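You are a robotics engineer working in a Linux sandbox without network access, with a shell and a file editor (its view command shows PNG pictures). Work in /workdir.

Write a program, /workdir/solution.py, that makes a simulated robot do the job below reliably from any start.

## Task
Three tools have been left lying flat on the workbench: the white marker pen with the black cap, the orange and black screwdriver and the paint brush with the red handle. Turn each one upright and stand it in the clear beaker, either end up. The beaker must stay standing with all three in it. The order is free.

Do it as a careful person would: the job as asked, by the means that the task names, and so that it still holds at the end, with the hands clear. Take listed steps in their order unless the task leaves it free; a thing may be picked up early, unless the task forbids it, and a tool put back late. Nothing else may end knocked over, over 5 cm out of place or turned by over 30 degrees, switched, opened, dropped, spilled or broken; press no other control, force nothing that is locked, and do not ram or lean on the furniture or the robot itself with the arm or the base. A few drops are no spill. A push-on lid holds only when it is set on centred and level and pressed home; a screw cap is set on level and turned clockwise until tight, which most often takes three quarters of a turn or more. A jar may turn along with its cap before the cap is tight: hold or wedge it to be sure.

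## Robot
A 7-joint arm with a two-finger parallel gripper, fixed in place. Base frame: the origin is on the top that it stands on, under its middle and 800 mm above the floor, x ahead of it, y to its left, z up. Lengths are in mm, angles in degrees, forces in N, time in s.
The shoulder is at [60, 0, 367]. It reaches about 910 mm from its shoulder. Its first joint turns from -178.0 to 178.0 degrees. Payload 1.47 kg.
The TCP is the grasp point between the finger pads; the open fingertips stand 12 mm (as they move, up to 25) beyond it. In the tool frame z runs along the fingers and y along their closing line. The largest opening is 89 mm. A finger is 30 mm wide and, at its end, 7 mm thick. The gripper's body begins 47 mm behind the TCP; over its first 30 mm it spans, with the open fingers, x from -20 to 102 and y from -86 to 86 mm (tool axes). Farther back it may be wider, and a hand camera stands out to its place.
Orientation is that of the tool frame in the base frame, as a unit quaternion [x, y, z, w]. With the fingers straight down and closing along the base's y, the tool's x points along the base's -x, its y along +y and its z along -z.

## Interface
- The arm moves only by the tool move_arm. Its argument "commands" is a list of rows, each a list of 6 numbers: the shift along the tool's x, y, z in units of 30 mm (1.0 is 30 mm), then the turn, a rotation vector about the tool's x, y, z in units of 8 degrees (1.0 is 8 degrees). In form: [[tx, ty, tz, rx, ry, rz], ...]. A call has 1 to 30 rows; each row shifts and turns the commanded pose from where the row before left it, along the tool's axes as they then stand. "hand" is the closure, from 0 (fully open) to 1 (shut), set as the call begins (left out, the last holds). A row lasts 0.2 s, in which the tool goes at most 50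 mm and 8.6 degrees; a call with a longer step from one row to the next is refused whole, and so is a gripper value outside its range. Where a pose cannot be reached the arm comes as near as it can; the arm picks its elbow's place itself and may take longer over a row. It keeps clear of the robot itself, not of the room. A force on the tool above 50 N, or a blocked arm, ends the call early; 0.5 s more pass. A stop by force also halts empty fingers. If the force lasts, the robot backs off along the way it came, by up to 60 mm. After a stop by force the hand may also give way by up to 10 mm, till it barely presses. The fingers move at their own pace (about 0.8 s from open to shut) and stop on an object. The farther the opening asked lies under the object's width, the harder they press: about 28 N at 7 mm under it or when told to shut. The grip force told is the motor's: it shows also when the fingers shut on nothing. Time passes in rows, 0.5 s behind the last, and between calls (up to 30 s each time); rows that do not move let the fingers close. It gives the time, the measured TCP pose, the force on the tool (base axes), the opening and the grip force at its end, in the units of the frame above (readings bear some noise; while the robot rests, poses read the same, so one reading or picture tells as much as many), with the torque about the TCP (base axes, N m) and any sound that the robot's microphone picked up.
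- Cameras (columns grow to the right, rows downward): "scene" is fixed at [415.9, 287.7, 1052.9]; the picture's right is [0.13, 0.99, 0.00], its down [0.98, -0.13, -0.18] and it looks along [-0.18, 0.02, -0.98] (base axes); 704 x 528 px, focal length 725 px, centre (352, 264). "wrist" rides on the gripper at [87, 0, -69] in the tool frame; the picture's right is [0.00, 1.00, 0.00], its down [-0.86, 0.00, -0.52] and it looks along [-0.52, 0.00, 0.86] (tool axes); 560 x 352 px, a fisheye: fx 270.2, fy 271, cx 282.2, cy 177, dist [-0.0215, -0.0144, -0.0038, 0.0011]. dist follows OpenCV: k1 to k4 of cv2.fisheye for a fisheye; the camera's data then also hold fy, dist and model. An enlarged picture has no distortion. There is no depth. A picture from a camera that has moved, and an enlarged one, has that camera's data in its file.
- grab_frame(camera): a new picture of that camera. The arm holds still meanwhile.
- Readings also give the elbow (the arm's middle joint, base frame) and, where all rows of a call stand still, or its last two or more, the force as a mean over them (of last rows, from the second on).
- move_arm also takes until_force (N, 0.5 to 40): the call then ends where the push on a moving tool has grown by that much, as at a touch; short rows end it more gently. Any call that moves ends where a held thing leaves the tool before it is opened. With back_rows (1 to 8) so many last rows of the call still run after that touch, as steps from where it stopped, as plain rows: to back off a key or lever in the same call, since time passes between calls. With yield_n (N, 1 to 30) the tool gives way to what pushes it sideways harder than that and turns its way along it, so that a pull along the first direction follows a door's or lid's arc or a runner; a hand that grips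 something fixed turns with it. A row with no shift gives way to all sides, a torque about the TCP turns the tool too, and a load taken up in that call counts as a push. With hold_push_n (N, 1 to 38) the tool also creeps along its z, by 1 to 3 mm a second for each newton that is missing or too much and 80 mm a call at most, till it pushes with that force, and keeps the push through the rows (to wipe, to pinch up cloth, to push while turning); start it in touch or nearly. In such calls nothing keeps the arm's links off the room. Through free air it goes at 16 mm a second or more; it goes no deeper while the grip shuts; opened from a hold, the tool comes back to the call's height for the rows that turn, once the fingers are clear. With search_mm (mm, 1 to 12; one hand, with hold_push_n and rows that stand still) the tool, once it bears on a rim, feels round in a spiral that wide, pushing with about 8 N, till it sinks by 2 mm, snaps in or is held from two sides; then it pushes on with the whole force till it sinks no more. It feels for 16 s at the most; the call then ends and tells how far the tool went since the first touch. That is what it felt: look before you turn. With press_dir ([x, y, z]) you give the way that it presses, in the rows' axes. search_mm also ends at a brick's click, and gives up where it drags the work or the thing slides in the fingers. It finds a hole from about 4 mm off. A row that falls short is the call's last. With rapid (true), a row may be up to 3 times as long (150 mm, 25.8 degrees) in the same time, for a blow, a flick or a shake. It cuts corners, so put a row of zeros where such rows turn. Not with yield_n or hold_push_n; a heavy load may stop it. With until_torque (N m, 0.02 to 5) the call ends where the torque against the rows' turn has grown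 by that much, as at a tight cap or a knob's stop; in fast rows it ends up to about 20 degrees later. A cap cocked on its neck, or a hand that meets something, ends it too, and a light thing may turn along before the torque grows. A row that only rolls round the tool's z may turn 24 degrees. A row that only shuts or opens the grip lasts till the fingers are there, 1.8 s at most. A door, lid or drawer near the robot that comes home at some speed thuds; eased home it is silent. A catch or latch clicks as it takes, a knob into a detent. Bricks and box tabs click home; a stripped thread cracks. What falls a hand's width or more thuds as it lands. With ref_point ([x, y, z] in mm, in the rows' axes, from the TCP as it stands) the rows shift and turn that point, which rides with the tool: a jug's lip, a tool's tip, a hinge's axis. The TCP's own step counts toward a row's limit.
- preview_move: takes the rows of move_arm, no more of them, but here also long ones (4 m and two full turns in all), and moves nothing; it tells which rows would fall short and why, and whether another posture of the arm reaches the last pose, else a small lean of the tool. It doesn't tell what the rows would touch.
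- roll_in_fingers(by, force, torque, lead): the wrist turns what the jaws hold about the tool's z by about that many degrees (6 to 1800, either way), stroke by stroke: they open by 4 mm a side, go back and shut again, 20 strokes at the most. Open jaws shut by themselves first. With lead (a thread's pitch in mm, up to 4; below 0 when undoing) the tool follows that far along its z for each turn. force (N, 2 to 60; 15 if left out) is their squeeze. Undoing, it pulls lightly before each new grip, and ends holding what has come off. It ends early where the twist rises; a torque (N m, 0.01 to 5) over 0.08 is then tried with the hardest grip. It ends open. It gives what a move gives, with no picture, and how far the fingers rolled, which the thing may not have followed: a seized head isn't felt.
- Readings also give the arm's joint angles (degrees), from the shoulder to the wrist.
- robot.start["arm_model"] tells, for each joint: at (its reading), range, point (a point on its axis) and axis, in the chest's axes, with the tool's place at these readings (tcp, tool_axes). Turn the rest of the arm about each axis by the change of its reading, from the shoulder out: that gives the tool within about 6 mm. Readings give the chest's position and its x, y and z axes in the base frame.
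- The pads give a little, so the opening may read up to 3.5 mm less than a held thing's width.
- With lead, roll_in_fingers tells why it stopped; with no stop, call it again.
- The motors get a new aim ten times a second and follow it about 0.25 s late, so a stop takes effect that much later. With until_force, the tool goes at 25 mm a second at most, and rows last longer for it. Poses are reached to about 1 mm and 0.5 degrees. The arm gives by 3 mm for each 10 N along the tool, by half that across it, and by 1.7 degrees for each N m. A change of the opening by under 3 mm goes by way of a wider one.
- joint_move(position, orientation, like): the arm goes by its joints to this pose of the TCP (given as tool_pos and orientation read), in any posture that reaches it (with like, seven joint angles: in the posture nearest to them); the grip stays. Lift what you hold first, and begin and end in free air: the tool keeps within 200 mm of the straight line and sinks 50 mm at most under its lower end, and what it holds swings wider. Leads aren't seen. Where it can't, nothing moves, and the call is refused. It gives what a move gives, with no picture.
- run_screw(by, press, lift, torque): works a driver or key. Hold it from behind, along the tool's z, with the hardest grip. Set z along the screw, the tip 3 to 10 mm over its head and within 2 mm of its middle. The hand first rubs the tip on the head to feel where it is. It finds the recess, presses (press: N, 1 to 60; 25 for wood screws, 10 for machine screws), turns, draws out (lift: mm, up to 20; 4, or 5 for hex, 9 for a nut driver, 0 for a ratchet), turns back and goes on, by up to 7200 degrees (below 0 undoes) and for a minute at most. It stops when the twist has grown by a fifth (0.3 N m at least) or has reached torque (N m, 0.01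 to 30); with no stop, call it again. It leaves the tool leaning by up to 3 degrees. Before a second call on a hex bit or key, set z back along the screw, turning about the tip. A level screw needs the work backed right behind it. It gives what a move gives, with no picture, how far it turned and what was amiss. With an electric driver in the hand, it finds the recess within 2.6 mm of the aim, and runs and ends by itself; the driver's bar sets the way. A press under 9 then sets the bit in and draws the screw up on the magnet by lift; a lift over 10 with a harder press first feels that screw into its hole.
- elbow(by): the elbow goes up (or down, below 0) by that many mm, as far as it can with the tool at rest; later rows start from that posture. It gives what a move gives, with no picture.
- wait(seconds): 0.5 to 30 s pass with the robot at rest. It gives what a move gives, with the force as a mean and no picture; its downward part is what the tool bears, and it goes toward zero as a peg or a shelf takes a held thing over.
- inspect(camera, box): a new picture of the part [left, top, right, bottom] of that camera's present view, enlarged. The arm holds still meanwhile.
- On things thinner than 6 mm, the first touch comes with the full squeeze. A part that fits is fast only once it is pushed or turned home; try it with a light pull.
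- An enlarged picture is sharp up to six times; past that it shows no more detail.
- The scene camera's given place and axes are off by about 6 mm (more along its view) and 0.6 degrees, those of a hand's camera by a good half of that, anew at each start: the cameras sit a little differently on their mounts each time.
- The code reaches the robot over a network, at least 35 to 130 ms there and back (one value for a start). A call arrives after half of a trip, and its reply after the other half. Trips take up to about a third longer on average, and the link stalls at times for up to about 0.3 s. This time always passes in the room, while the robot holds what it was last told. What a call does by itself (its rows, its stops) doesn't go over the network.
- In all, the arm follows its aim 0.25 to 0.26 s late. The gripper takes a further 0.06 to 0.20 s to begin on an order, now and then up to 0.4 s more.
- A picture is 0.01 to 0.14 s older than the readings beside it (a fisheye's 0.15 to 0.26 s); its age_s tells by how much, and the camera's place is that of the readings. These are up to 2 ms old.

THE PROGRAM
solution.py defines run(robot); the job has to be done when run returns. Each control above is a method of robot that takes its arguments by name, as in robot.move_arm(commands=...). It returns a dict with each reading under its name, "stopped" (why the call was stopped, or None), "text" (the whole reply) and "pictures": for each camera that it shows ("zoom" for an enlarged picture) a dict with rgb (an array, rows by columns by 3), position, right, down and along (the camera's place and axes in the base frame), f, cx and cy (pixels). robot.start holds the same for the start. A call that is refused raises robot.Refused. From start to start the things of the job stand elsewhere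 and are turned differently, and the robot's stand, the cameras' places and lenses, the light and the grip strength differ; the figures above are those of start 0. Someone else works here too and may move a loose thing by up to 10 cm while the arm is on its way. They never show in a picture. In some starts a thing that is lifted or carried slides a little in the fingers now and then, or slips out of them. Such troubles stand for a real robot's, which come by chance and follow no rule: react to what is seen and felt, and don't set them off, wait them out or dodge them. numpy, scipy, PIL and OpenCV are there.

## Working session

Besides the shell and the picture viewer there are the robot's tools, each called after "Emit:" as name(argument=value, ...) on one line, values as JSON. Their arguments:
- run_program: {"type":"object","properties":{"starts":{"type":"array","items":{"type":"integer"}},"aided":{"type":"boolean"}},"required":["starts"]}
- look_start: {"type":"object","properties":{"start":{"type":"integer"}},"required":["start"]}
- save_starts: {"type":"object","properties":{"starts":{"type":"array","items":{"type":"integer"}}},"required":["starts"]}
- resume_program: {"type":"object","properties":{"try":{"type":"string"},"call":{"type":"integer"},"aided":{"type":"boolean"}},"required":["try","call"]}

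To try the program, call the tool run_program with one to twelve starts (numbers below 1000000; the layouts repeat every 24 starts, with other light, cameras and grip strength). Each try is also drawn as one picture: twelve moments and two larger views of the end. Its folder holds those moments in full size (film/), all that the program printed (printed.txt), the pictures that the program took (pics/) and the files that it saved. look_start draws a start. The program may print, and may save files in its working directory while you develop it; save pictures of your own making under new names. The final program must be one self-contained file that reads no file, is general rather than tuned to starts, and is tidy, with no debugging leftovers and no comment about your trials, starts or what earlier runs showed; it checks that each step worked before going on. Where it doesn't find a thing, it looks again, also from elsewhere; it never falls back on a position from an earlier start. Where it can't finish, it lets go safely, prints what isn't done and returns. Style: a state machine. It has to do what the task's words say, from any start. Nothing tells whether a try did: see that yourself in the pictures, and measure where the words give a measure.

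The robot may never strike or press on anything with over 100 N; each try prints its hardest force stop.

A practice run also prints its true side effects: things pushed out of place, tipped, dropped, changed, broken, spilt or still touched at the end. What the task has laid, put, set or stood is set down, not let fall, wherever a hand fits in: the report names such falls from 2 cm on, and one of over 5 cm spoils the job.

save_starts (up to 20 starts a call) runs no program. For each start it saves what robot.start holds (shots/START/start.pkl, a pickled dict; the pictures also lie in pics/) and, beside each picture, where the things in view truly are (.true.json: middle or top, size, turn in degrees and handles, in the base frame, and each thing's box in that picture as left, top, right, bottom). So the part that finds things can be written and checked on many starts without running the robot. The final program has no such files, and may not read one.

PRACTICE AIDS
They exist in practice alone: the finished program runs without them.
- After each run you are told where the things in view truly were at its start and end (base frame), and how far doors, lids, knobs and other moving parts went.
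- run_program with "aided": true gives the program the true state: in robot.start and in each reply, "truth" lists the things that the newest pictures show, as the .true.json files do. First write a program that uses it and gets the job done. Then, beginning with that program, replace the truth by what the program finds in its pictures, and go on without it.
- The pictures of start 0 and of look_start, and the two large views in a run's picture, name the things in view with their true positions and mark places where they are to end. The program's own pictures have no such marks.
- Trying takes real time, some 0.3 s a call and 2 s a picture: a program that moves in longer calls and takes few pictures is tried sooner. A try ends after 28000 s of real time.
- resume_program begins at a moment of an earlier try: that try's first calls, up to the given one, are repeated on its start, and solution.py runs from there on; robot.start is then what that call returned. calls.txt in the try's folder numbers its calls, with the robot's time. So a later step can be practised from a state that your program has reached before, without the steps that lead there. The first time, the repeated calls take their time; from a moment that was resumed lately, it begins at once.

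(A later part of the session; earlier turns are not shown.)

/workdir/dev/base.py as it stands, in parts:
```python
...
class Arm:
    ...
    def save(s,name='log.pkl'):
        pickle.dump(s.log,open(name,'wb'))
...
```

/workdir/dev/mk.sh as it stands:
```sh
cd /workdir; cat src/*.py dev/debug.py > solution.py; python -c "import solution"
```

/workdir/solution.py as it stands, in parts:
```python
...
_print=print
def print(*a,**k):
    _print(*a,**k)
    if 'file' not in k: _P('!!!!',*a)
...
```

```bash
cd /workdir; cat dev/slips.py; python dev/slips.py 2>&1 | tail -60
```

```text
import glob,re,sys
from collections import defaultdict
tab=defaultdict(lambda:[0,0,0,0])
for r in sorted(glob.glob('/workdir/runs/01[1-9]_*')+glob.glob('/workdir/runs/02*')):
    k=int(r.split('start')[1])
    if 1200<=k<1400: continue
    try: T=open(r+'/trace.txt').read().split('\n')
    except: continue
    ev=[];g=None
    for l in T:
        m=re.search(r'== approach ([a-z ]+) \(\(([^)]*)\)',l)
        if m: g=(m.group(1),m.group(2))
        m=re.search(r'== (\w+)',l)
        if m:
            st=m.group(1)
            if st=='grip': ev.append([g,None])
            if st!='after_drop': last=st
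        if 'slipped' in l: ev[-1][1]=last
    n=sum(e[1] is not None for e in ev)
    if n: print(r.split('/')[-1],[(e[0][0][:4],e[0][1].replace(' ',''),e[1]) for e in ev])
    for (t,gr),s in ev:
        a=gr.split(', '); key=(t,a[0],abs(int(a[2]))); tab[key][0]+=1; tab[key][1]+=s is not None
for k in sorted(tab): print(k,tab[k][:2])
011_start10 [('scre', '132.0,36,-8,False', 'grip'), ('scre', '132.0,36,-8,False', None), ('mark', '72.0,12,0,True', None), ('mark', '118.0,42,0,False', 'grip'), ('mark', '118.0,42,0,False', None), ('pain', '147.0,42,0,False', None)]
011_start6 [('scre', '132.0,36,8,False', None), ('mark', '72.0,12,0,True', None), ('mark', '118.0,42,0,False', 'grip'), ('mark', '72.0,25,7,False', None), ('mark', '118.0,42,0,False', None), ('pain', '147.0,0,0,False', None), ('pain', '147.0,42,0,False', None)]
012_start26 [('scre', '132.0,42,-8,False', None), ('mark', '118.0,42,0,False', None), ('pain', '147.0,12,0,True', None), ('pain', '147.0,0,0,False', 'lay_down'), ('pain', '147.0,42,0,False', None)]
013_start50 [('scre', '132.0,42,-8,False', None), ('mark', '118.0,42,0,False', 'grip'), ('mark', '118.0,42,0,False', None), ('pain', '147.0,12,0,True', None), ('pain', '147.0,42,0,False', None)]
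013_start52 [('scre', '132.0,36,8,False', None), ('mark', '118.0,42,0,False', None), ('pain', '147.0,42,0,False', 'grip'), ('pain', '147.0,42,0,False', 'grip'), ('pain', '147.0,42,0,False', None)]
013_start53 [('scre', '87.0,0,-15,False', 'grip'), ('scre', '124.0,25,15,False', None), ('scre', '132.0,42,0,False', None), ('mark', '118.0,42,0,False', None), ('pain', '79.0,0,7,False', None), ('pain', '147.0,42,0,False', None)]
013_start58 [('scre', '132.0,36,-8,False', 'grip'), ('scre', '132.0,36,-8,False', None), ('mark', '72.0,12,0,True', None), ('mark', '118.0,42,0,False', None), ('pain', '147.0,42,0,False', 'grip'), ('pain', '147.0,42,0,False', None)]
013_start59 [('scre', '132.0,36,-8,False', 'grip'), ('scre', '132.0,36,-8,False', None), ('mark', '72.0,0,0,True', None), ('mark', '118.0,42,0,False', 'grip'), ('mark', '118.0,42,0,False', None), ('pain', '147.0,42,0,False', None)]
015_start74 [('scre', '132.0,42,-8,False', None), ('mark', '118.0,42,0,False', None), ('pain', '147.0,12,0,True', 'grip'), ('pain', '147.0,12,0,True', None), ('pain', '147.0,42,0,False', None)]
015_start75 [('scre', '132.0,42,-4,False', None), ('mark', '72.0,0,0,False', None), ('mark', '118.0,42,0,False', 'grip'), ('mark', '118.0,42,4,False', None), ('pain', '147.0,42,0,False', None)]
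015_start76 [('scre', '132.0,36,8,False', 'grip'), ('scre', '132.0,36,8,False', None), ('mark', '118.0,42,0,False', 'grip'), ('mark', '118.0,42,0,False', None), ('pain', '147.0,42,0,False', None)]
015_start80 [('scre', '57.0,38,-15,True', None), ('scre', '132.0,42,-8,False', 'grip'), ('scre', '132.0,42,-4,False', None), ('mark', '118.0,42,0,False', None), ('pain', '147.0,42,0,False', None)]
015_start81 [('scre', '57.0,-12,-7,False', None), ('scre', '132.0,42,4,False', 'grip'), ('scre', '132.0,42,4,False', None), ('mark', '72.0,12,0,True', None), ('mark', '118.0,42,4,False', 'grip'), ('mark', '118.0,42,4,False', None), ('pain', '147.0,12,0,False', None), ('pain', '147.0,42,0,False', None)]
016_start75 [('scre', '132.0,42,-4,False', None), ('mark', '72.0,12,0,False', None), ('mark', '118.0,42,0,False', 'grip'), ('mark', '118.0,42,0,False', None), ('pain', '147.0,42,0,False', None)]
018_start1416 [('scre', '57.0,25,-7,True,35', 'grip'), ('scre', '132.0,42,-8,False,0', 'carry'), ('scre', '57.0,12,7,True,0', None), ('scre', '132.0,42,8,False,0', 'grip'), ('scre', '132.0,42,8,False,0', 'grip'), ('scre', '132.0,42,8,False,0', None), ('mark', '72.0,0,0,True,35', None), ('mark', '118.0,42,0,False,0', None), ('pain', '79.0,0,0,False,35', None), ('pain', '147.0,42,0,False,0', None)]
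018_start1422 [('scre', '57.0,12,14,True,25', 'grip'), ('scre', '57.0,12,7,True,0', None), ('scre', '132.0,42,4,False,0', 'carry'), ('scre', '132.0,42,4,False,0', None), ('mark', '72.0,25,0,True,25', 'lay_down'), ('mark', '118.0,42,0,False,0', 'grip'), ('mark', '118.0,42,0,False,0', None), ('pain', '79.0,12,0,False,25', None), ('pain', '147.0,42,0,False,0', None)]
022_start37 [('scre', '57.0,-12,0,False,0', None), ('scre', '132.0,42,-4,False,0', None), ('mark', '118.0,42,0,False,0', 'grip'), ('mark', '118.0,42,0,False,0', None), ('pain', '147.0,12,0,True,0', None), ('pain', '147.0,42,0,False,0', None)]
023_start120 [('scre', '132.0,36,-8,False,0', 'grip'), ('scre', '132.0,36,-8,False,0', None), ('mark', '72.0,12,0,False,0', None), ('mark', '118.0,42,0,False,0', 'grip'), ('mark', '118.0,42,0,False,0', 'grip'), ('mark', '118.0,42,-4,False,0', None), ('pain', '147.0,42,0,False,0', None)]
023_start122 [('scre', '57.0,25,-14,False,0', None), ('scre', '124.0,12,-14,False,0', None), ('scre', '132.0,42,-8,False,0', None), ('mark', '118.0,42,0,False,0', None), ('pain', '147.0,12,0,True,0', None), ('pain', '147.0,42,0,False,0', 'grip'), ('pain', '147.0,42,0,False,0', 'grip'), ('pain', '147.0,42,0,False,0', 'carry'), ('pain', '147.0,42,0,False,0', None)]
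023_start129 [('scre', '57.0,12,-14,True,0', None), ('scre', '132.0,42,-4,False,0', 'carry'), ('scre', '57.0,25,0,True,0', None), ('scre', '132.0,42,0,False,0', None), ('mark', '72.0,12,0,True,0', None), ('mark', '118.0,42,0,False,0', None), ('pain', '147.0,0,0,False,0', None), ('pain', '147.0,42,0,False,0', None)]
('marker pen', '118.0', 0) [74, 11]
('marker pen', '118.0', 4) [8, 1]
('marker pen', '72.0', 0) [29, 1]
('marker pen', '72.0', 7) [8, 0]
('paint brush', '147.0', 0) [96, 8]
('paint brush', '79.0', 0) [9, 0]
('paint brush', '79.0', 7) [5, 0]
('screwdriver', '124.0', 0) [1, 0]
('screwdriver', '124.0', 7) [3, 0]
('screwdriver', '124.0', 14) [2, 0]
('screwdriver', '124.0', 15) [1, 0]
('screwdriver', '132.0', 0) [13, 0]
('screwdriver', '132.0', 4) [31, 3]
('screwdriver', '132.0', 8) [41, 9]
('screwdriver', '57.0', 0) [9, 0]
('screwdriver', '57.0', 7) [15, 1]
('screwdriver', '57.0', 14) [5, 1]
('screwdriver', '57.0', 15) [10, 0]
('screwdriver', '87.0', 7) [1, 0]
('screwdriver', '87.0', 15) [2, 1]
```

```bash
cd /workdir; rm -rf /tmp/src_023; cp -r src /tmp/src_023; cat src/*.py > solution.py; python -c "import solution"; awk 'length>120{print FILENAME": "FNR}' solution.py; python -m pyflakes solution.py 2>&1 | head; python - <<'E'
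import ast,re,collections
src=open('solution.py').read(); t=ast.parse(src)
names=collections.Counter(re.findall(r'[A-Za-z_][A-Za-z_0-9]*',src))
defs=set()
for n in ast.walk(t):
    if isinstance(n,(ast.FunctionDef,ast.ClassDef)): defs.add(n.name)
    if isinstance(n,ast.Name) and isinstance(n.ctx,ast.Store): defs.add(n.id)
    if isinstance(n,ast.Attribute) and isinstance(n.ctx,ast.Store): defs.add(n.attr)
    if isinstance(n,ast.alias): defs.add(n.asname or n.name)
print('used once:',[d for d in defs if names[d]<2])
for f in ast.walk(t):
    if isinstance(f,ast.FunctionDef):
        loads={n.id for n in ast.walk(f) if isinstance(n,ast.Name) and isinstance(n.ctx,ast.Load)}
        st={n.id for n in ast.walk(f) if isinstance(n,ast.Name) and isinstance(n.ctx,ast.Store)}|{a.arg for a in f.args.args}
        u=st-loads-{'_','self'}
        if u: print(f.name,u)
E
grep -n -i -E "truth|open\(|pickle|debug|trial|start [0-9]|run [0-9]|TODO" solution.py; grep -n -B3 -E "^(def|class) " solution.py | awk 'BEGIN{RS="--\n"} {n=split($0,a,"\n"); if (a[n-2] !~ /^[0-9]+-$/ ) print a[n-2] " || " a[n-1]}' | head; wc solution.py
```

```text
python3.13: No module named pyflakes
used once: []
 1759 10878 89673 solution.py
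```

```bash
cd /workdir; python - <<'E'
L=open('solution.py').read().split('\n')
for i,l in enumerate(L):
    if l.startswith(('def ','class ','# -----')):
        n=0
        while L[i-1-n]=='': n+=1
        if n!=2 and not L[i-1-n].startswith('# ---'): print(i+1,n,l)
    if l!=l.rstrip(): print('trailing',i+1)
print(repr(L[-3:]))
E
md5sum solution.py; cp solution.py /tmp/solution_v2.py
```

```text
['def run(robot):', '    Job(robot).run()', '']
567d0198bc611b2d783829375dad341b  solution.py
```

Emit:
run_program(starts=[18,19,20,21,22,23])

```text
start 18: the program ran to its end; ended at 228 s after 144 calls; force stops 0; side effects: none; picture: runs/024_start18/film.png
truly, at the start (base frame, mm): marker pen middle [459.0, 375.0, 8.0], turned -135.0 degrees; lab beaker middle [279.0, 184.0, 48.0], turned 113.0 degrees; cross screwdriver middle [281.0, 337.0, 15.0], turned 32.0 degrees; grease brush middle [550.0, 571.0, 8.0], turned -175.0 degrees
truly, at the end (base frame, mm): marker pen middle [262.0, 201.0, 79.0], turned -122.0 degrees; lab beaker middle [278.0, 184.0, 48.0], turned 113.0 degrees; cross screwdriver middle [263.0, 178.0, 106.0], turned -171.0 degrees; grease brush middle [277.0, 181.0, 113.0], turned -167.0 degrees; housing lid middle [495.0, 212.0, 56.0], turned -132.0 degrees; clip jaw middle [432.0, 93.0, 13.0], turned to -0.0 degrees (shut 0.0, open 20.0); housing lid middle [576.0, 138.0, 56.0], turned -140.0 degrees; clip jaw middle [355.0, 86.0, 13.0], turned to -0.0 degrees (shut 0.0, open 20.0); mounting clip middle [445.0, 92.0, 10.0], turned 175.0 degrees; mounting clip middle [361.0, 99.0, 10.0], turned -115.0 degrees; clip jaw middle [428.0, 6.0, 13.0], turned to -0.0 degrees (shut 0.0, open 20.0); mounting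 clip middle [421.0, 18.0, 10.0], turned -60.0 degrees; spacer middle [343.0, 11.0, 8.0], turned -95.0 degrees; module housing middle [499.0, 216.0, 26.0], turned -132.0 degrees; module housing middle [580.0, 141.0, 26.0], turned -140.0 degrees; spacer tray middle [523.0, -42.0, 7.0], turned -131.0 degrees
truly, parts that move: clip jaw turns from 0 (shut) to 20 (open) degrees: -0 at the start, -0 to -0 on the way, -0 at the end; clip jaw turns from 0 (shut) to 20 (open) degrees: -0 at the start, -0 to -0 on the way, -0 at the end; clip jaw turns from 0 (shut) to 20 (open) degrees: -0 at the start, -0 to -0 on the way, -0 at the end; parts scale tare button slides from 0 (shut) to 2 (open) mm: -0 at the start, -0 to -0 on the way, -0 at the end

start 19: the program ran to its end; ended at 297 s after 176 calls; force stops 0; side effects: none; picture: runs/024_start19/film.png
truly, at the start (base frame, mm): marker pen middle [459.0, 376.0, 8.0], turned -135.0 degrees; lab beaker middle [345.0, 187.0, 48.0], turned 154.0 degrees; cross screwdriver middle [297.0, 341.0, 15.0], turned 33.0 degrees; grease brush middle [577.0, 569.0, 8.0], turned 94.0 degrees
truly, at the end (base frame, mm): marker pen middle [348.0, 208.0, 79.0], turned -175.0 degrees; lab beaker middle [345.0, 187.0, 48.0], turned 154.0 degrees; cross screwdriver middle [334.0, 193.0, 105.0], turned -19.0 degrees; grease brush middle [353.0, 173.0, 114.0], turned 123.0 degrees
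truly, parts that move: clip jaw turns from 0 (shut) to 20 (open) degrees: -0 at the start, -0 to -0 on the way, -0 at the end; clip jaw turns from 0 (shut) to 20 (open) degrees: -0 at the start, -0 to -0 on the way, -0 at the end; clip jaw turns from 0 (shut) to 20 (open) degrees: -0 at the start, -0 to -0 on the way, -0 at the end; parts scale tare button slides from 0 (shut) to 2 (open) mm: -0 at the start, -0 to -0 on the way, -0 at the end; clip jaw turns from 0 (shut) to 20 (open) degrees: -0 at the start, -0 to -0 on the way, -0 at the end

start 20: the program ran to its end; ended at 284 s after 164 calls; force stops 0; side effects: none; picture: runs/024_start20/film.png
truly, at the start (base frame, mm): marker pen middle [459.0, 376.0, 8.0], turned -135.0 degrees; lab beaker middle [239.0, 328.0, 48.0], turned -177.0 degrees; cross screwdriver middle [215.0, 207.0, 15.0], turned 125.0 degrees; grease brush middle [441.0, 470.0, 8.0], turned 136.0 degrees
truly, at the end (base frame, mm): marker pen middle [234.0, 349.0, 79.0], turned -155.0 degrees; lab beaker middle [240.0, 328.0, 48.0], turned -176.0 degrees; cross screwdriver middle [225.0, 329.0, 106.0], turned -13.0 degrees; grease brush middle [243.0, 345.0, 109.0], turned 101.0 degrees; marker cap middle [247.0, 347.0, 27.0], turned -155.0 degrees
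truly, parts that move: clip jaw turns from 0 (shut) to 20 (open) degrees: -0 at the start, -0 to -0 on the way, -0 at the end; clip jaw turns from 0 (shut) to 20 (open) degrees: -0 at the start, -0 to -0 on the way, -0 at the end; clip jaw turns from 0 (shut) to 20 (open) degrees: -0 at the start, -0 to -0 on the way, -0 at the end; parts scale tare button slides from 0 (shut) to 2 (open) mm: -0 at the start, -0 to -0 on the way, -0 at the end; clip jaw turns from 0 (shut) to 20 (open) degrees: -0 at the start, -0 to -0 on the way, -0 at the end

start 21: the program ran to its end; ended at 384 s after 221 calls; force stops 0; side effects: none; picture: runs/024_start21/film.png
truly, at the start (base frame, mm): marker pen middle [459.0, 376.0, 8.0], turned -135.0 degrees; lab beaker middle [293.0, 425.0, 48.0], turned 87.0 degrees; cross screwdriver middle [211.0, 263.0, 15.0], turned 157.0 degrees; grease brush middle [533.0, 584.0, 8.0], turned -10.0 degrees
truly, at the end (base frame, mm): marker pen middle [290.0, 449.0, 79.0], turned -169.0 degrees; lab beaker middle [292.0, 426.0, 48.0], turned 87.0 degrees; cross screwdriver middle [282.0, 428.0, 105.0], turned -13.0 degrees; grease brush middle [304.0, 416.0, 114.0], turned 144.0 degrees
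truly, parts that move: clip jaw turns from 0 (shut) to 20 (open) degrees: -0 at the start, -0 to -0 on the way, -0 at the end; clip jaw turns from 0 (shut) to 20 (open) degrees: -0 at the start, -0 to -0 on the way, -0 at the end; parts scale tare button slides from 0 (shut) to 2 (open) mm: -0 at the start, -0 to -0 on the way, -0 at the end; clip jaw turns from 0 (shut) to 20 (open) degrees: -0 at the start, -0 to -0 on the way, -0 at the end; clip jaw turns from 0 (shut) to 20 (open) degrees: -0 at the start, -0 to -0 on the way, -0 at the end

start 22: the program ran to its end; ended at 407 s after 243 calls; force stops 0; side effects: none; picture: runs/024_start22/film.png
truly, at the start (base frame, mm): marker pen middle [494.0, 411.0, 8.0], turned -135.0 degrees; lab beaker middle [275.0, 415.0, 48.0], turned -118.0 degrees; cross screwdriver middle [283.0, 283.0, 15.0], turned -135.0 degrees; grease brush middle [583.0, 583.0, 8.0], turned 45.0 degrees
truly, at the end (base frame, mm): marker pen middle [261.0, 396.0, 79.0], turned 153.0 degrees; lab beaker middle [274.0, 415.0, 48.0], turned -119.0 degrees; cross screwdriver middle [264.0, 417.0, 105.0], turned -33.0 degrees; grease brush middle [290.0, 416.0, 114.0], turned -178.0 degrees; clip jaw middle [390.0, 122.0, 13.0], turned to -0.0 degrees (shut 0.0, open 20.0); clip jaw middle [463.0, 41.0, 13.0], turned to -0.0 degrees (shut 0.0, open 20.0); clip jaw middle [467.0, 128.0, 13.0], turned to -0.0 degrees (shut 0.0, open 20.0); spacer middle [378.0, 46.0, 8.0], turned -95.0 degrees; mounting clip middle [456.0, 53.0, 10.0], turned -60.0 degrees; mounting clip middle [396.0, 134.0, 10.0], turned -115.0 degrees; mounting clip middle [481.0, 127.0, 10.0], turned 175.0 degrees; housing lid middle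 [530.0, 247.0, 56.0], turned -132.0 degrees; housing lid middle [611.0, 173.0, 56.0], turned -140.0 degrees; spacer middle [293.0, 11.0, 8.0], turned -135.0 degrees; reject bin middle [431.0, -106.0, 33.0], turned -138.0 degrees; spacer tray middle [559.0, -7.0, 7.0], turned -131.0 degrees
truly, parts that move: clip jaw turns from 0 (shut) to 20 (open) degrees: -0 at the start, -0 to -0 on the way, -0 at the end; clip jaw turns from 0 (shut) to 20 (open) degrees: -0 at the start, -0 to -0 on the way, -0 at the end; clip jaw turns from 0 (shut) to 20 (open) degrees: -0 at the start, -0 to -0 on the way, -0 at the end; parts scale tare button slides from 0 (shut) to 2 (open) mm: -0 at the start, -0 to -0 on the way, -0 at the end; clip jaw turns from 0 (shut) to 20 (open) degrees: -0 at the start, -0 to -0 on the way, -0 at the end

start 23: the program ran to its end; ended at 386 s after 237 calls; force stops 0; side effects: none; picture: runs/024_start23/film.png
truly, at the start (base frame, mm): marker pen middle [459.0, 376.0, 8.0], turned -135.0 degrees; lab beaker middle [357.0, 462.0, 48.0], turned 126.0 degrees; cross screwdriver middle [200.0, 291.0, 15.0], turned -140.0 degrees; grease brush middle [549.0, 514.0, 8.0], turned 40.0 degrees; housing lid middle [576.0, 138.0, 56.0], turned -140.0 degrees; clip jaw middle [428.0, 6.0, 13.0], turned to -0.0 degrees (shut 0.0, open 20.0); clip jaw middle [432.0, 93.0, 13.0], turned to -0.0 degrees (shut 0.0, open 20.0); housing lid middle [495.0, 212.0, 56.0], turned -132.0 degrees; mounting clip middle [421.0, 18.0, 10.0], turned -60.0 degrees; mounting clip middle [445.0, 92.0, 10.0], turned 175.0 degrees; clip jaw middle [355.0, 87.0, 13.0], turned to -0.0 degrees (shut 0.0, open 20.0); spacer tray middle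 [523.0, -42.0, 7.0], turned -131.0 degrees; spacer middle [541.0, -57.0, 13.0], turned -15.0 degrees; spacer middle [571.0, -23.0, 13.0], turned -55.0 degrees; spacer middle [343.0, 11.0, 8.0], turned -95.0 degrees; mounting clip middle [361.0, 99.0, 10.0], turned -115.0 degrees
truly, at the end (base frame, mm): marker pen middle [340.0, 448.0, 79.0], turned 137.0 degrees; lab beaker middle [357.0, 462.0, 48.0], turned 126.0 degrees; cross screwdriver middle [347.0, 468.0, 105.0], turned -50.0 degrees; grease brush middle [360.0, 445.0, 110.0], turned -114.0 degrees; housing lid middle [495.0, 212.0, 56.0], turned -132.0 degrees; clip jaw middle [432.0, 93.0, 13.0], turned to -0.0 degrees (shut 0.0, open 20.0); housing lid middle [576.0, 138.0, 56.0], turned -140.0 degrees; clip jaw middle [355.0, 87.0, 13.0], turned to -0.0 degrees (shut 0.0, open 20.0); clip jaw middle [428.0, 6.0, 13.0], turned to -0.0 degrees (shut 0.0, open 20.0); mounting clip middle [445.0, 92.0, 10.0], turned 175.0 degrees; mounting clip middle [421.0, 18.0, 10.0], turned -60.0 degrees; mounting clip middle [361.0, 99.0, 10.0], turned -115.0 degrees; spacer middle [343.0, 11.0, 8.0], turned -95.0 degrees; module housing middle [498.0, 216.0, 26.0], turned -132.0 degrees; module housing middle [580.0, 142.0, 26.0], turned -140.0 degrees; spacer tray middle [523.0, -42.0, 7.0], turned -131.0 degrees
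truly, parts that move: clip jaw turns from 0 (shut) to 20 (open) degrees: -0 at the start, -0 to -0 on the way, -0 at the end; clip jaw turns from 0 (shut) to 20 (open) degrees: -0 at the start, -0 to -0 on the way, -0 at the end; clip jaw turns from 0 (shut) to 20 (open) degrees: -0 at the start, -0 to -0 on the way, -0 at the end; parts scale tare button slides from 0 (shut) to 2 (open) mm: -0 at the start, -0 to -0 on the way, -0 at the end; clip jaw turns from 0 (shut) to 20 (open) degrees: -0 at the start, -0 to -0 on the way, -0 at the end
```

```bash
cd /workdir; ls runs/024_start18/film; cat > dev/ends.py <<'E'
import sys,glob
from PIL import Image,ImageDraw
rs=sorted(glob.glob(f'/workdir/runs/{sys.argv[1]}_*'))
W,H=900,281
out=Image.new('RGB',(2*W,H*((len(rs)+1)//2)))
for i,r in enumerate(rs):
    im=Image.open(r+'/film.png').convert('RGB'); im=im.crop((0,600,1280,1000)).resize((W,H),Image.LANCZOS)
    ImageDraw.Draw(im).text((2,2),r.split('start')[-1],fill=(255,255,0)); out.paste(im,(i%2*W,i//2*H))
out.save('/workdir/dev/ends.png')
E
cat > dev/lastzoom.py <<'E'
import sys,glob
from PIL import Image,ImageDraw
rs=sorted(glob.glob(f'/workdir/runs/{sys.argv[1]}_*'))
S=420; C=4 if len(rs)>6 else 3
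out=Image.new('RGB',(C*S,S*((len(rs)+C-1)//C)))
for i,r in enumerate(rs):
    f=sorted(glob.glob(r+'/pics/*_zoom.png'))[-1]
    im=Image.open(f).convert('RGB').resize((S,S),Image.LANCZOS)
    ImageDraw.Draw(im).text((2,2),r.split('start')[-1],fill=(255,0,0)); out.paste(im,(i%C*S,i//C*S))
out.save('/workdir/dev/lastzoom.png')
E
python dev/ends.py 024; python dev/lastzoom.py 024; cat runs/024_*/printed.txt
```

```text
00_0s.png
01_22s.png
02_33s.png
03_48s.png
04_69s.png
05_88s.png
06_99s.png
07_117s.png
08_144s.png
09_171s.png
10_201s.png
11_228s.png
```

View /workdir/dev/lastzoom.png

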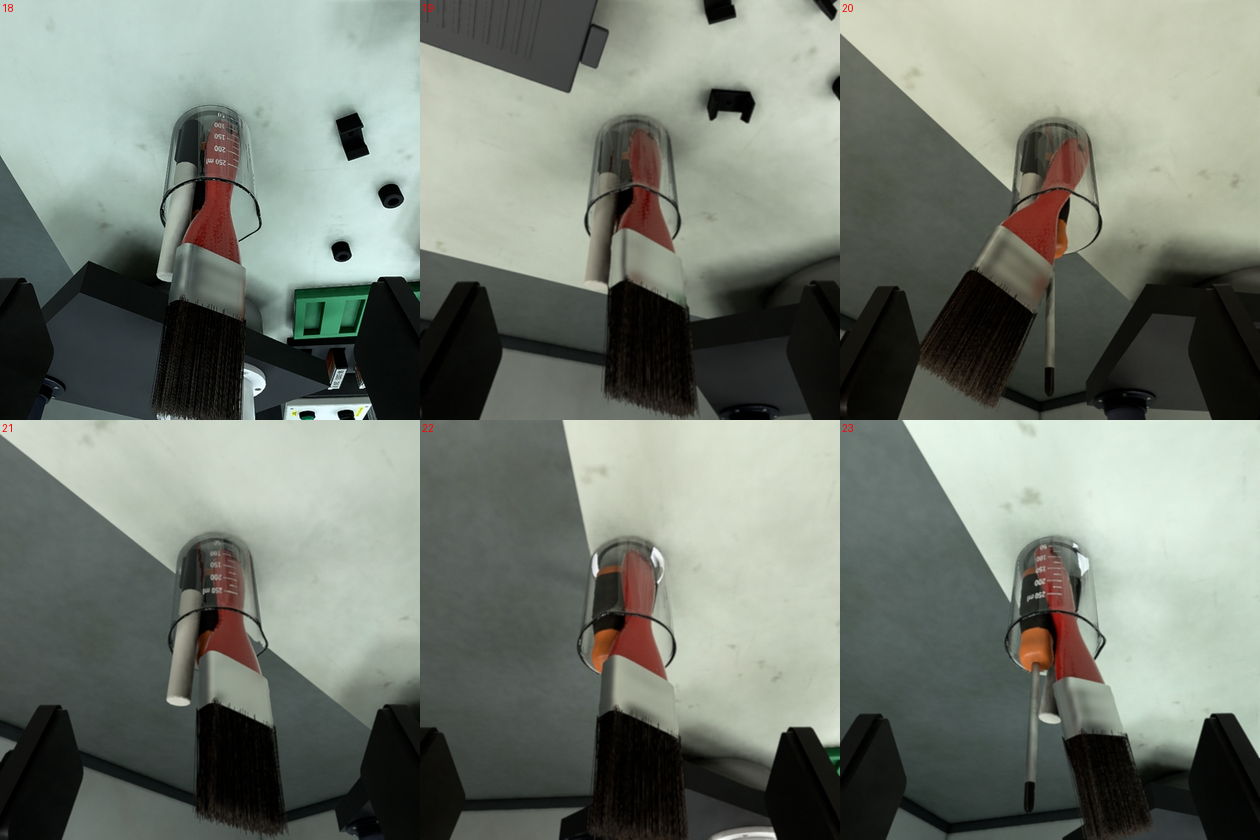

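Emit:
run_program(starts=[24016,48002,72019,96008,120022,144004])

```text
start 24016: the program ran to its end; ended at 382 s after 240 calls; force stops 0; side effects: none; picture: runs/025_start24016/film.png
truly, at the start (base frame, mm): marker pen middle [459.0, 375.0, 8.0], turned -135.0 degrees; lab beaker middle [327.0, 433.0, 48.0], turned 79.0 degrees; cross screwdriver middle [196.0, 211.0, 15.0], turned 69.0 degrees; grease brush middle [478.0, 533.0, 8.0], turned 168.0 degrees; housing lid middle [495.0, 212.0, 56.0], turned -132.0 degrees
truly, at the end (base frame, mm): marker pen middle [389.0, 461.0, 79.0], turned -168.0 degrees; lab beaker middle [378.0, 442.0, 48.0], turned 79.0 degrees; cross screwdriver middle [370.0, 453.0, 106.0], turned -30.0 degrees; grease brush middle [379.0, 440.0, 114.0], turned 106.0 degrees; housing lid middle [495.0, 212.0, 56.0], turned -132.0 degrees; clip jaw middle [432.0, 93.0, 13.0], turned to -0.0 degrees (shut 0.0, open 20.0); clip jaw middle [355.0, 86.0, 13.0], turned to -0.0 degrees (shut 0.0, open 20.0); housing lid middle [576.0, 138.0, 56.0], turned -140.0 degrees; mounting clip middle [361.0, 99.0, 10.0], turned -115.0 degrees; mounting clip middle [445.0, 92.0, 10.0], turned 175.0 degrees; module housing middle [499.0, 216.0, 26.0], turned -132.0 degrees; clip jaw middle [428.0, 6.0, 13.0], turned to -0.0 degrees (shut 0.0, open 20.0); mounting clip middle [421.0, 18.0, 10.0], turned -60.0 degrees; spacer middle [343.0, 11.0, 8.0], turned -95.0 degrees; module housing middle [580.0, 141.0, 26.0], turned -140.0 degrees; spacer middle [258.0, -25.0, 8.0], turned -135.0 degrees
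truly, parts that move: clip jaw turns from 0 (shut) to 20 (open) degrees: -0 at the start, -0 to -0 on the way, -0 at the end; clip jaw turns from 0 (shut) to 20 (open) degrees: -0 at the start, -0 to -0 on the way, -0 at the end; clip jaw turns from 0 (shut) to 20 (open) degrees: -0 at the start, -0 to -0 on the way, -0 at the end; clip jaw turns from 0 (shut) to 20 (open) degrees: -0 at the start, -0 to -0 on the way, -0 at the end; parts scale tare button slides from 0 (shut) to 2 (open) mm: -0 at the start, -0 to -0 on the way, -0 at the end
The marker pen has slipped out of the fingers.

start 48002: the program ran to its end; ended at 342 s after 203 calls; force stops 0; side effects: none; picture: runs/025_start48002/film.png
truly, at the start (base frame, mm): marker pen middle [424.0, 340.0, 8.0], turned -135.0 degrees; lab beaker middle [274.0, 141.0, 48.0], turned 66.0 degrees; cross screwdriver middle [210.0, 286.0, 15.0], turned 35.0 degrees; grease brush middle [559.0, 524.0, 8.0], turned 80.0 degrees
truly, at the end (base frame, mm): marker pen middle [254.0, 144.0, 79.0], turned -100.0 degrees; lab beaker middle [274.0, 138.0, 48.0], turned 66.0 degrees; cross screwdriver middle [267.0, 127.0, 106.0], turned 89.0 degrees; grease brush middle [263.0, 153.0, 109.0], turned 159.0 degrees; housing lid middle [459.0, 176.0, 56.0], turned -132.0 degrees; housing lid middle [540.0, 103.0, 56.0], turned -140.0 degrees; clip jaw middle [396.0, 58.0, 13.0], turned to -0.0 degrees (shut 0.0, open 20.0); mounting clip middle [410.0, 57.0, 10.0], turned 175.0 degrees; clip jaw middle [392.0, -30.0, 13.0], turned to -0.0 degrees (shut 0.0, open 20.0); clip jaw middle [319.0, 51.0, 13.0], turned to -0.0 degrees (shut 0.0, open 20.0); mounting clip middle [385.0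, -18.0, 10.0], turned -60.0 degrees; mounting clip middle [325.0, 64.0, 10.0], turned -115.0 degrees; module housing middle [463.0, 180.0, 26.0], turned -132.0 degrees; module housing middle [544.0, 106.0, 26.0], turned -140.0 degrees; spacer middle [308.0, -25.0, 8.0], turned -95.0 degrees; marker cap middle [261.0, 155.0, 27.0], turned -100.0 degrees
truly, parts that move: clip jaw turns from 0 (shut) to 20 (open) degrees: -0 at the start, -0 to -0 on the way, -0 at the end; clip jaw turns from 0 (shut) to 20 (open) degrees: -0 at the start, -0 to -0 on the way, -0 at the end; clip jaw turns from 0 (shut) to 20 (open) degrees: -0 at the start, -0 to -0 on the way, -0 at the end; parts scale tare button slides from 0 (shut) to 2 (open) mm: -0 at the start, -0 to -0 on the way, -0 at the end; clip jaw turns from 0 (shut) to 20 (open) degrees: -0 at the start, -0 to -0 on the way, -0 at the end

start 72019: the program ran to its end; ended at 288 s after 171 calls; force stops 0; side effects: none; picture: runs/025_start72019/film.png
truly, at the start (base frame, mm): marker pen middle [459.0, 376.0, 8.0], turned -135.0 degrees; lab beaker middle [345.0, 187.0, 48.0], turned 154.0 degrees; cross screwdriver middle [297.0, 341.0, 15.0], turned 33.0 degrees; grease brush middle [577.0, 569.0, 8.0], turned 94.0 degrees; housing lid middle [495.0, 212.0, 56.0], turned -132.0 degrees; marker cap middle [497.0, 339.0, 8.0], turned -135.0 degrees; module housing middle [498.0, 216.0, 26.0], turned -132.0 degrees; housing lid middle [576.0, 138.0, 56.0], turned -140.0 degrees; clip jaw middle [432.0, 93.0, 13.0], turned to -0.0 degrees (shut 0.0, open 20.0); test card middle [608.0, 332.0, 0.0], turned -131.0 degrees; mounting clip middle [361.0, 99.0, 10.0], turned -115.0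 degrees; clip jaw middle [355.0, 87.0, 13.0], turned to -0.0 degrees (shut 0.0, open 20.0); mounting clip middle [445.0, 92.0, 10.0], turned 175.0 degrees; module housing middle [580.0, 142.0, 26.0], turned -140.0 degrees
truly, at the end (base frame, mm): marker pen middle [340.0, 166.0, 79.0], turned 177.0 degrees; lab beaker middle [344.0, 187.0, 48.0], turned 154.0 degrees; cross screwdriver middle [333.0, 187.0, 105.0], turned 3.0 degrees; grease brush middle [357.0, 197.0, 114.0], turned -140.0 degrees; clip jaw middle [428.0, 6.0, 13.0], turned to -0.0 degrees (shut 0.0, open 20.0); clip jaw middle [432.0, 93.0, 13.0], turned to -0.0 degrees (shut 0.0, open 20.0); mounting clip middle [421.0, 18.0, 10.0], turned -60.0 degrees; housing lid middle [576.0, 138.0, 56.0], turned -140.0 degrees; housing lid middle [495.0, 212.0, 56.0], turned -132.0 degrees; clip jaw middle [355.0, 87.0, 13.0], turned to -0.0 degrees (shut 0.0, open 20.0); mounting clip middle [445.0, 92.0, 10.0], turned 175.0 degrees; spacer middle [343.0, 11.0, 8.0], turned -95.0 degrees; mounting clip middle [361.0, 99.0, 10.0], turned -115.0 degrees; spacer tray middle [523.0, -42.0, 7.0], turned -131.0 degrees; spacer middle [541.0, -57.0, 13.0], turned -15.0 degrees; spacer middle [510.0, -92.0, 13.0], turned 25.0 degrees
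truly, parts that move: clip jaw turns from 0 (shut) to 20 (open) degrees: -0 at the start, -0 to -0 on the way, -0 at the end; clip jaw turns from 0 (shut) to 20 (open) degrees: -0 at the start, -0 to -0 on the way, -0 at the end; clip jaw turns from 0 (shut) to 20 (open) degrees: -0 at the start, -0 to -0 on the way, -0 at the end; parts scale tare button slides from 0 (shut) to 2 (open) mm: -0 at the start, -0 to -0 on the way, -0 at the end

start 96008: the program ran to its end; ended at 389 s after 221 calls; force stops 0; side effects: none; picture: runs/025_start96008/film.png
truly, at the start (base frame, mm): marker pen middle [540.0, -59.0, 8.0], turned -180.0 degrees; lab beaker middle [405.0, -40.0, 48.0], turned 36.0 degrees; cross screwdriver middle [230.0, 40.0, 15.0], turned -86.0 degrees; grease brush middle [633.0, -35.0, 8.0], turned 83.0 degrees; housing lid middle [450.0, -200.0, 56.0], turned -177.0 degrees; housing lid middle [455.0, -310.0, 56.0], turned 175.0 degrees; module housing middle [455.0, -200.0, 26.0], turned -177.0 degrees; clip jaw middle [321.0, -239.0, 13.0], turned to -0.0 degrees (shut 0.0, open 20.0); module housing middle [460.0, -310.0, 26.0], turned 175.0 degrees; mounting clip middle [330.0, -250.0, 10.0], turned 130.0 degrees; marker cap middle [541.0, -112.0, 8.0], turned -180.0 degrees; mounting clip middle [275.0, -185.0, 10.0], turned -160.0 degrees; clip jaw middle [262.0, -190.0, 13.0], turned to -0.0 degrees (shut 0.0, open 20.0); mounting clip middle [260.0, -285.0, 10.0], turned -105.0 degrees; clip jaw middle [256.0, -298.0, 13.0], turned to -0.0 degrees (shut 0.0, open 20.0); test card middle [615.0, -195.0, 0.0], turned -176.0 degrees
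truly, at the end (base frame, mm): marker pen middle [314.0, -46.0, 79.0], turned 153.0 degrees; lab beaker middle [322.0, -27.0, 48.0], turned 36.0 degrees; cross screwdriver middle [311.0, -25.0, 105.0], turned -110.0 degrees; grease brush middle [342.0, -19.0, 114.0], turned -175.0 degrees; housing lid middle [450.0, -200.0, 56.0], turned -177.0 degrees; housing lid middle [455.0, -310.0, 56.0], turned 175.0 degrees; clip jaw middle [321.0, -239.0, 13.0], turned to -0.0 degrees (shut 0.0, open 20.0); mounting clip middle [330.0, -250.0, 10.0], turned 130.0 degrees; clip jaw middle [262.0, -190.0, 13.0], turned to -0.0 degrees (shut 0.0, open 20.0); mounting clip middle [275.0, -185.0, 10.0], turned -160.0 degrees; module housing middle [455.0, -200.0, 26.0], turned -177.0 degrees; clip jaw middle [256.0, -298.0, 13.0], turned to -0.0 degrees (shut 0.0, open 20.0); mounting clip middle [260.0, -285.0, 10.0], turned -105.0 degrees; module housing middle [460.0, -310.0, 26.0], turned 175.0 degrees; spacer middle [200.0, -235.0, 8.0], turned -140.0 degrees; spacer middle [337.0, -420.0, 13.0], turned -100.0 degrees
truly, parts that move: clip jaw turns from 0 (shut) to 20 (open) degrees: -0 at the start, -0 to -0 on the way, -0 at the end; clip jaw turns from 0 (shut) to 20 (open) degrees: -0 at the start, -0 to -0 on the way, -0 at the end; clip jaw turns from 0 (shut) to 20 (open) degrees: -0 at the start, -0 to -0 on the way, -0 at the end; parts scale tare button slides from 0 (shut) to 2 (open) mm: -0 at the start, -0 to -0 on the way, -0 at the end; clip jaw turns from 0 (shut) to 20 (open) degrees: -0 at the start, -0 to -0 on the way, -0 at the end
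The screwdriver has slipped out of the fingers.
The screwdriver has slipped out of the fingers.
The paint brush has slipped out of the fingers.

start 120022: the program ran to its end; ended at 430 s after 248 calls; force stops 0; side effects: none; picture: runs/025_start120022/film.png
truly, at the start (base frame, mm): marker pen middle [494.0, 411.0, 8.0], turned -135.0 degrees; lab beaker middle [275.0, 415.0, 48.0], turned -118.0 degrees; cross screwdriver middle [283.0, 283.0, 15.0], turned -135.0 degrees; grease brush middle [583.0, 583.0, 8.0], turned 45.0 degrees; clip jaw middle [390.0, 122.0, 13.0], turned to -0.0 degrees (shut 0.0, open 20.0); spacer middle [378.0, 46.0, 8.0], turned -95.0 degrees; mounting clip middle [396.0, 134.0, 10.0], turned -115.0 degrees; clip jaw middle [467.0, 129.0, 13.0], turned to -0.0 degrees (shut 0.0, open 20.0); clip jaw middle [463.0, 41.0, 13.0], turned to -0.0 degrees (shut 0.0, open 20.0); mounting clip middle [456.0, 53.0, 10.0], turned -60.0 degrees; spacer middle [293.0, 11.0, 8.0], turned -135.0 degrees; mounting clip middle [481.0, 127.0, 10.0], turned 175.0 degrees; housing lid middle [530.0, 247.0, 56.0], turned -132.0 degrees; housing lid middle [611.0, 173.0, 56.0], turned -140.0 degrees; reject bin middle [431.0, -106.0, 33.0], turned -138.0 degrees; module housing middle [534.0, 251.0, 26.0], turned -132.0 degrees
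truly, at the end (base frame, mm): marker pen middle [265.0, 394.0, 79.0], turned 162.0 degrees; lab beaker middle [275.0, 415.0, 48.0], turned -118.0 degrees; cross screwdriver middle [261.0, 416.0, 106.0], turned 4.0 degrees; grease brush middle [276.0, 396.0, 109.0], turned -109.0 degrees; marker cap middle [278.0, 395.0, 27.0], turned 162.0 degrees
truly, parts that move: clip jaw turns from 0 (shut) to 20 (open) degrees: -0 at the start, -0 to -0 on the way, -0 at the end; clip jaw turns from 0 (shut) to 20 (open) degrees: -0 at the start, -0 to -0 on the way, -0 at the end; clip jaw turns from 0 (shut) to 20 (open) degrees: -0 at the start, -0 to -0 on the way, -0 at the end; parts scale tare button slides from 0 (shut) to 2 (open) mm: -0 at the start, -0 to -0 on the way, -0 at the end; clip jaw turns from 0 (shut) to 20 (open) degrees: -0 at the start, -0 to -0 on the way, -0 at the end
The paint brush has slipped out of the fingers.
The paint brush has slipped out of the fingers.

start 144004: the program ran to its end; ended at 233 s after 130 calls; force stops 0; side effects: none; picture: runs/025_start144004/film.png
truly, at the start (base frame, mm): marker pen middle [340.0, -424.0, 8.0], turned 135.0 degrees; lab beaker middle [199.0, -324.0, 48.0], turned 74.0 degrees; cross screwdriver middle [152.0, -169.0, 15.0], turned 30.0 degrees; grease brush middle [508.0, -441.0, 8.0], turned -143.0 degrees; housing lid middle [176.0, -459.0, 56.0], turned 138.0 degrees; module housing middle [180.0, -463.0, 26.0], turned 138.0 degrees; housing lid middle [103.0, -540.0, 56.0], turned 130.0 degrees; mounting clip middle [64.0, -325.0, 10.0], turned 155.0 degrees; clip jaw middle [51.0, -319.0, 13.0], turned to -0.0 degrees (shut 0.0, open 20.0); clip jaw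 middle [58.0, -396.0, 13.0], turned to -0.0 degrees (shut 0.0, open 20.0); marker cap middle [304.0, -462.0, 8.0], turned 135.0 degrees; mounting clip middle [57.0, -410.0, 10.0], turned 85.0 degrees; module housing middle [106.0, -544.0, 26.0], turned 130.0 degrees; mounting clip middle [-18.0, -385.0, 10.0], turned -150.0 degrees; clip jaw middle [-30.0, -392.0, 13.0], turned to -0.0 degrees (shut 0.0, open 20.0); spacer middle [-25.0, -308.0, 8.0], turned 175.0 degrees
truly, at the end (base frame, mm): marker pen middle [340.0, -424.0, 8.0], turned 135.0 degrees; lab beaker middle [199.0, -324.0, 48.0], turned 74.0 degrees; cross screwdriver middle [98.0, -109.0, 15.0], turned 33.0 degrees; grease brush middle [508.0, -441.0, 8.0], turned -143.0 degrees; clip jaw middle [58.0, -396.0, 13.0], turned to -0.0 degrees (shut 0.0, open 20.0); clip jaw middle [51.0, -319.0, 13.0], turned to -0.0 degrees (shut 0.0, open 20.0); clip jaw middle [-30.0, -392.0, 13.0], turned to -0.0 degrees (shut 0.0, open 20.0); mounting clip middle [-18.0, -385.0, 10.0], turned -150.0 degrees; housing lid middle [176.0, -459.0, 56.0], turned 138.0 degrees; spacer middle [-25.0, -308.0, 8.0], turned 175.0 degrees; mounting clip middle [64.0, -325.0, 10.0], turned 155.0 degrees; mounting clip middle [57.0, -410.0, 10.0], turned 85.0 degrees; housing lid middle [103.0, -540.0, 56.0], turned 130.0 degrees; spacer middle [-60.0, -223.0, 8.0], turned 135.0 degrees; spacer tray middle [-78.0, -488.0, 7.0], turned 139.0 degrees; reject bin middle [-177.0, -361.0, 33.0], turned 132.0 degrees
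truly, parts that move: clip jaw turns from 0 (shut) to 20 (open) degrees: -0 at the start, -0 to -0 on the way, -0 at the end; clip jaw turns from 0 (shut) to 20 (open) degrees: -0 at the start, -0 to -0 on the way, -0 at the end; clip jaw turns from 0 (shut) to 20 (open) degrees: -0 at the start, -0 to -0 on the way, -0 at the end
The step 'approach' has failed: the arm fell short
The step 'approach' has failed: the arm fell short
The step 'approach' has failed: the arm fell short
The step 'approach' has failed: the arm fell short
The step 'approach' has failed: the arm fell short
The step 'approach' has failed: the arm fell short
The step 'approach' has failed: the arm fell short
The step 'approach' has failed: the arm fell short
The step 'approach' has failed: the arm fell short
The step 'approach' has failed: the arm fell short
Not done: the screwdriver is not in the beaker; too much went wrong.
Not done: the marker pen is not in the beaker; too much went wrong.
Not done: the paint brush is not in the beaker; too much went wrong.
```

View /workdir/runs/025_start144004/film.png

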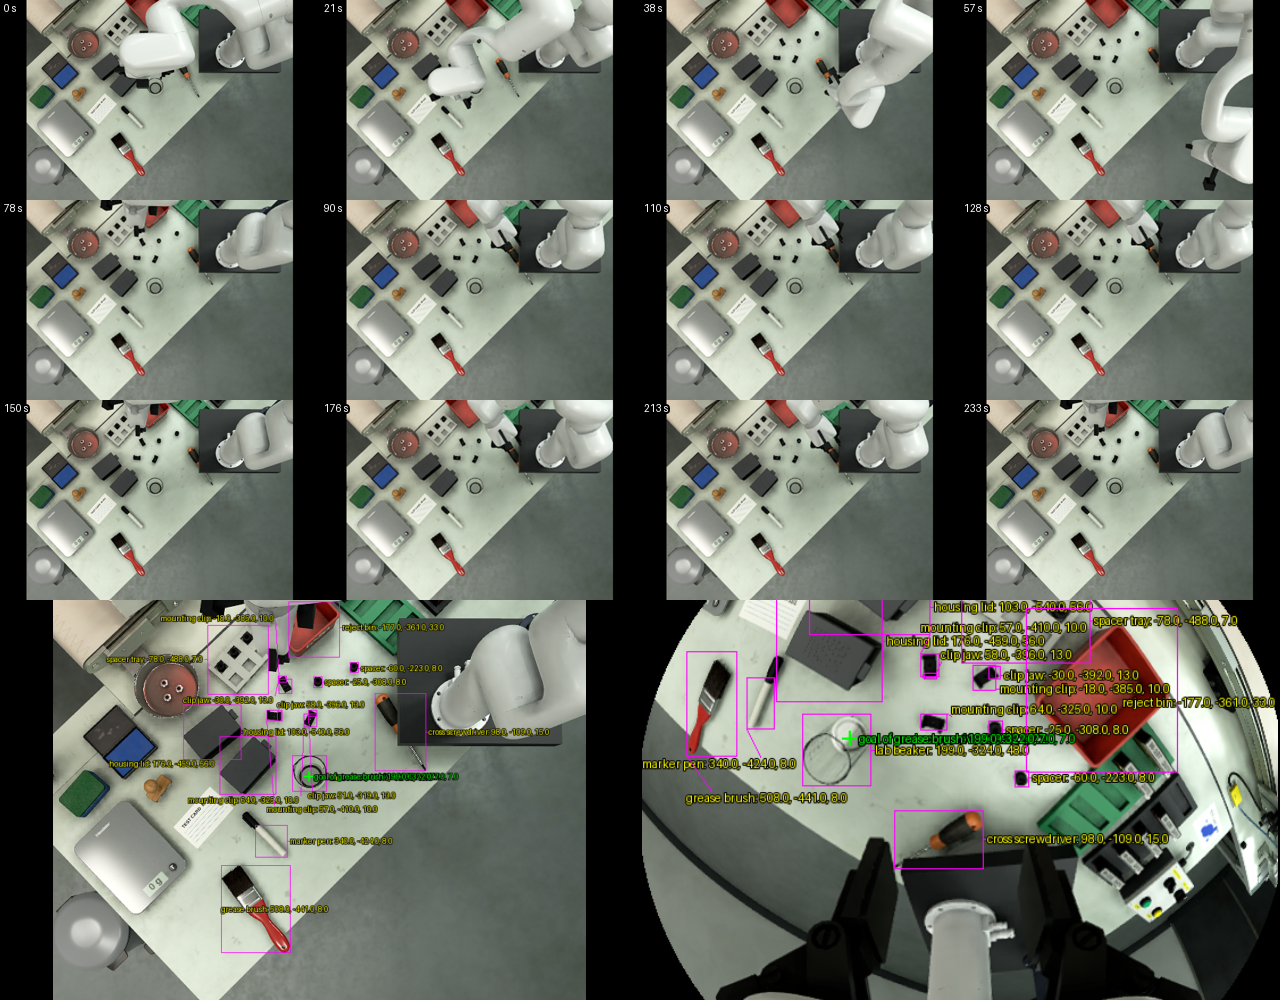

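```bash
cd /workdir; sed -n 1,60p runs/025_start144004/calls.txt | tr '\n' ';'; ls runs/025_start144004/pics | tr '\n' ' '
```

```text
1 3.0 s joint_move;2 3.0 s grab_frame;3 14.2 s move_arm;4 15.9 s joint_move;5 17.0 s wait;6 17.1 s inspect;7 20.8 s move_arm;8 21.9 s wait;9 21.9 s inspect;10 25.6 s move_arm;11 26.7 s wait;12 26.8 s inspect;13 31.2 s move_arm;14 31.3 s grab_frame;15 32.2 s move_arm;16 32.3 s grab_frame;17 35.7 s move_arm;18 37.5 s joint_move;19 38.6 s wait;20 38.6 s inspect;21 39.7 s move_arm;22 43.1 s move_arm;23 44.2 s wait;24 44.3 s inspect;25 45.8 s move_arm;26 46.6 s move_arm;27 47.4 s move_arm;28 48.6 s move_arm;29 49.8 s move_arm;30 51.2 s move_arm;31 52.4 s move_arm;32 57.1 s move_arm;33 57.2 s grab_frame;34 65.7 s move_arm;35 68.3 s joint_move;36 69.3 s wait;37 69.4 s inspect;38 70.5 s move_arm;39 71.5 s move_arm;40 72.6 s wait;41 74.0 s move_arm;42 78.2 s move_arm;43 78.3 s grab_frame;44 85.1 s move_arm;45 86.3 s joint_move;46 87.4 s wait;47 87.5 s inspect;48 88.5 s move_arm;49 89.3 s move_arm;50 90.4 s wait;51 91.8 s move_arm;52 96.0 s move_arm;53 96.0 s grab_frame;54 103.0 s move_arm;55 104.2 s joint_move;56 105.3 s wait;57 105.4 s inspect;58 106.4 s move_arm;59 107.2 s move_arm;60 108.3 s wait;000_scene.json 000_scene.png 000_wrist.json 000_wrist.png 002_scene.json 002_scene.png 007_zoom.json 007_zoom.png 011_zoom.json 011_zoom.png 015_zoom.json 015_zoom.png 017_scene.json 017_scene.png 019_scene.json 019_scene.png 024_zoom.json 024_zoom.png 029_zoom.json 029_zoom.png 040_scene.json 040_scene.png 045_zoom.json 045_zoom.png 053_scene.json 053_scene.png 058_zoom.json 058_zoom.png 066_scene.json 066_scene.png 071_zoom.json 071_zoom.png 078_scene.json 078_scene.png 083_zoom.json 083_zoom.png 090_scene.json 090_scene.png 095_zoom.json 095_zoom.png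 102_scene.json 102_scene.png 106_zoom.json 106_zoom.png 113_scene.json 113_scene.png 117_zoom.json 117_zoom.png 124_scene.json 124_scene.png 129_zoom.json 129_zoom.png 135_scene.json 135_scene.png 139_zoom.json 139_zoom.png 146_scene.json 146_scene.png 150_zoom.json 150_zoom.png 
```

```bash
cd /workdir; sh dev/mk.sh; cat >> solution.py <<'E'

def run(robot):
    _print(sorted(robot.start), sorted(robot.start.get('pictures',{})))
    _print(robot.start['text'])
    _pk.dump(robot.start,open('start.pkl','wb'))
E
```

```text
(no output)
```

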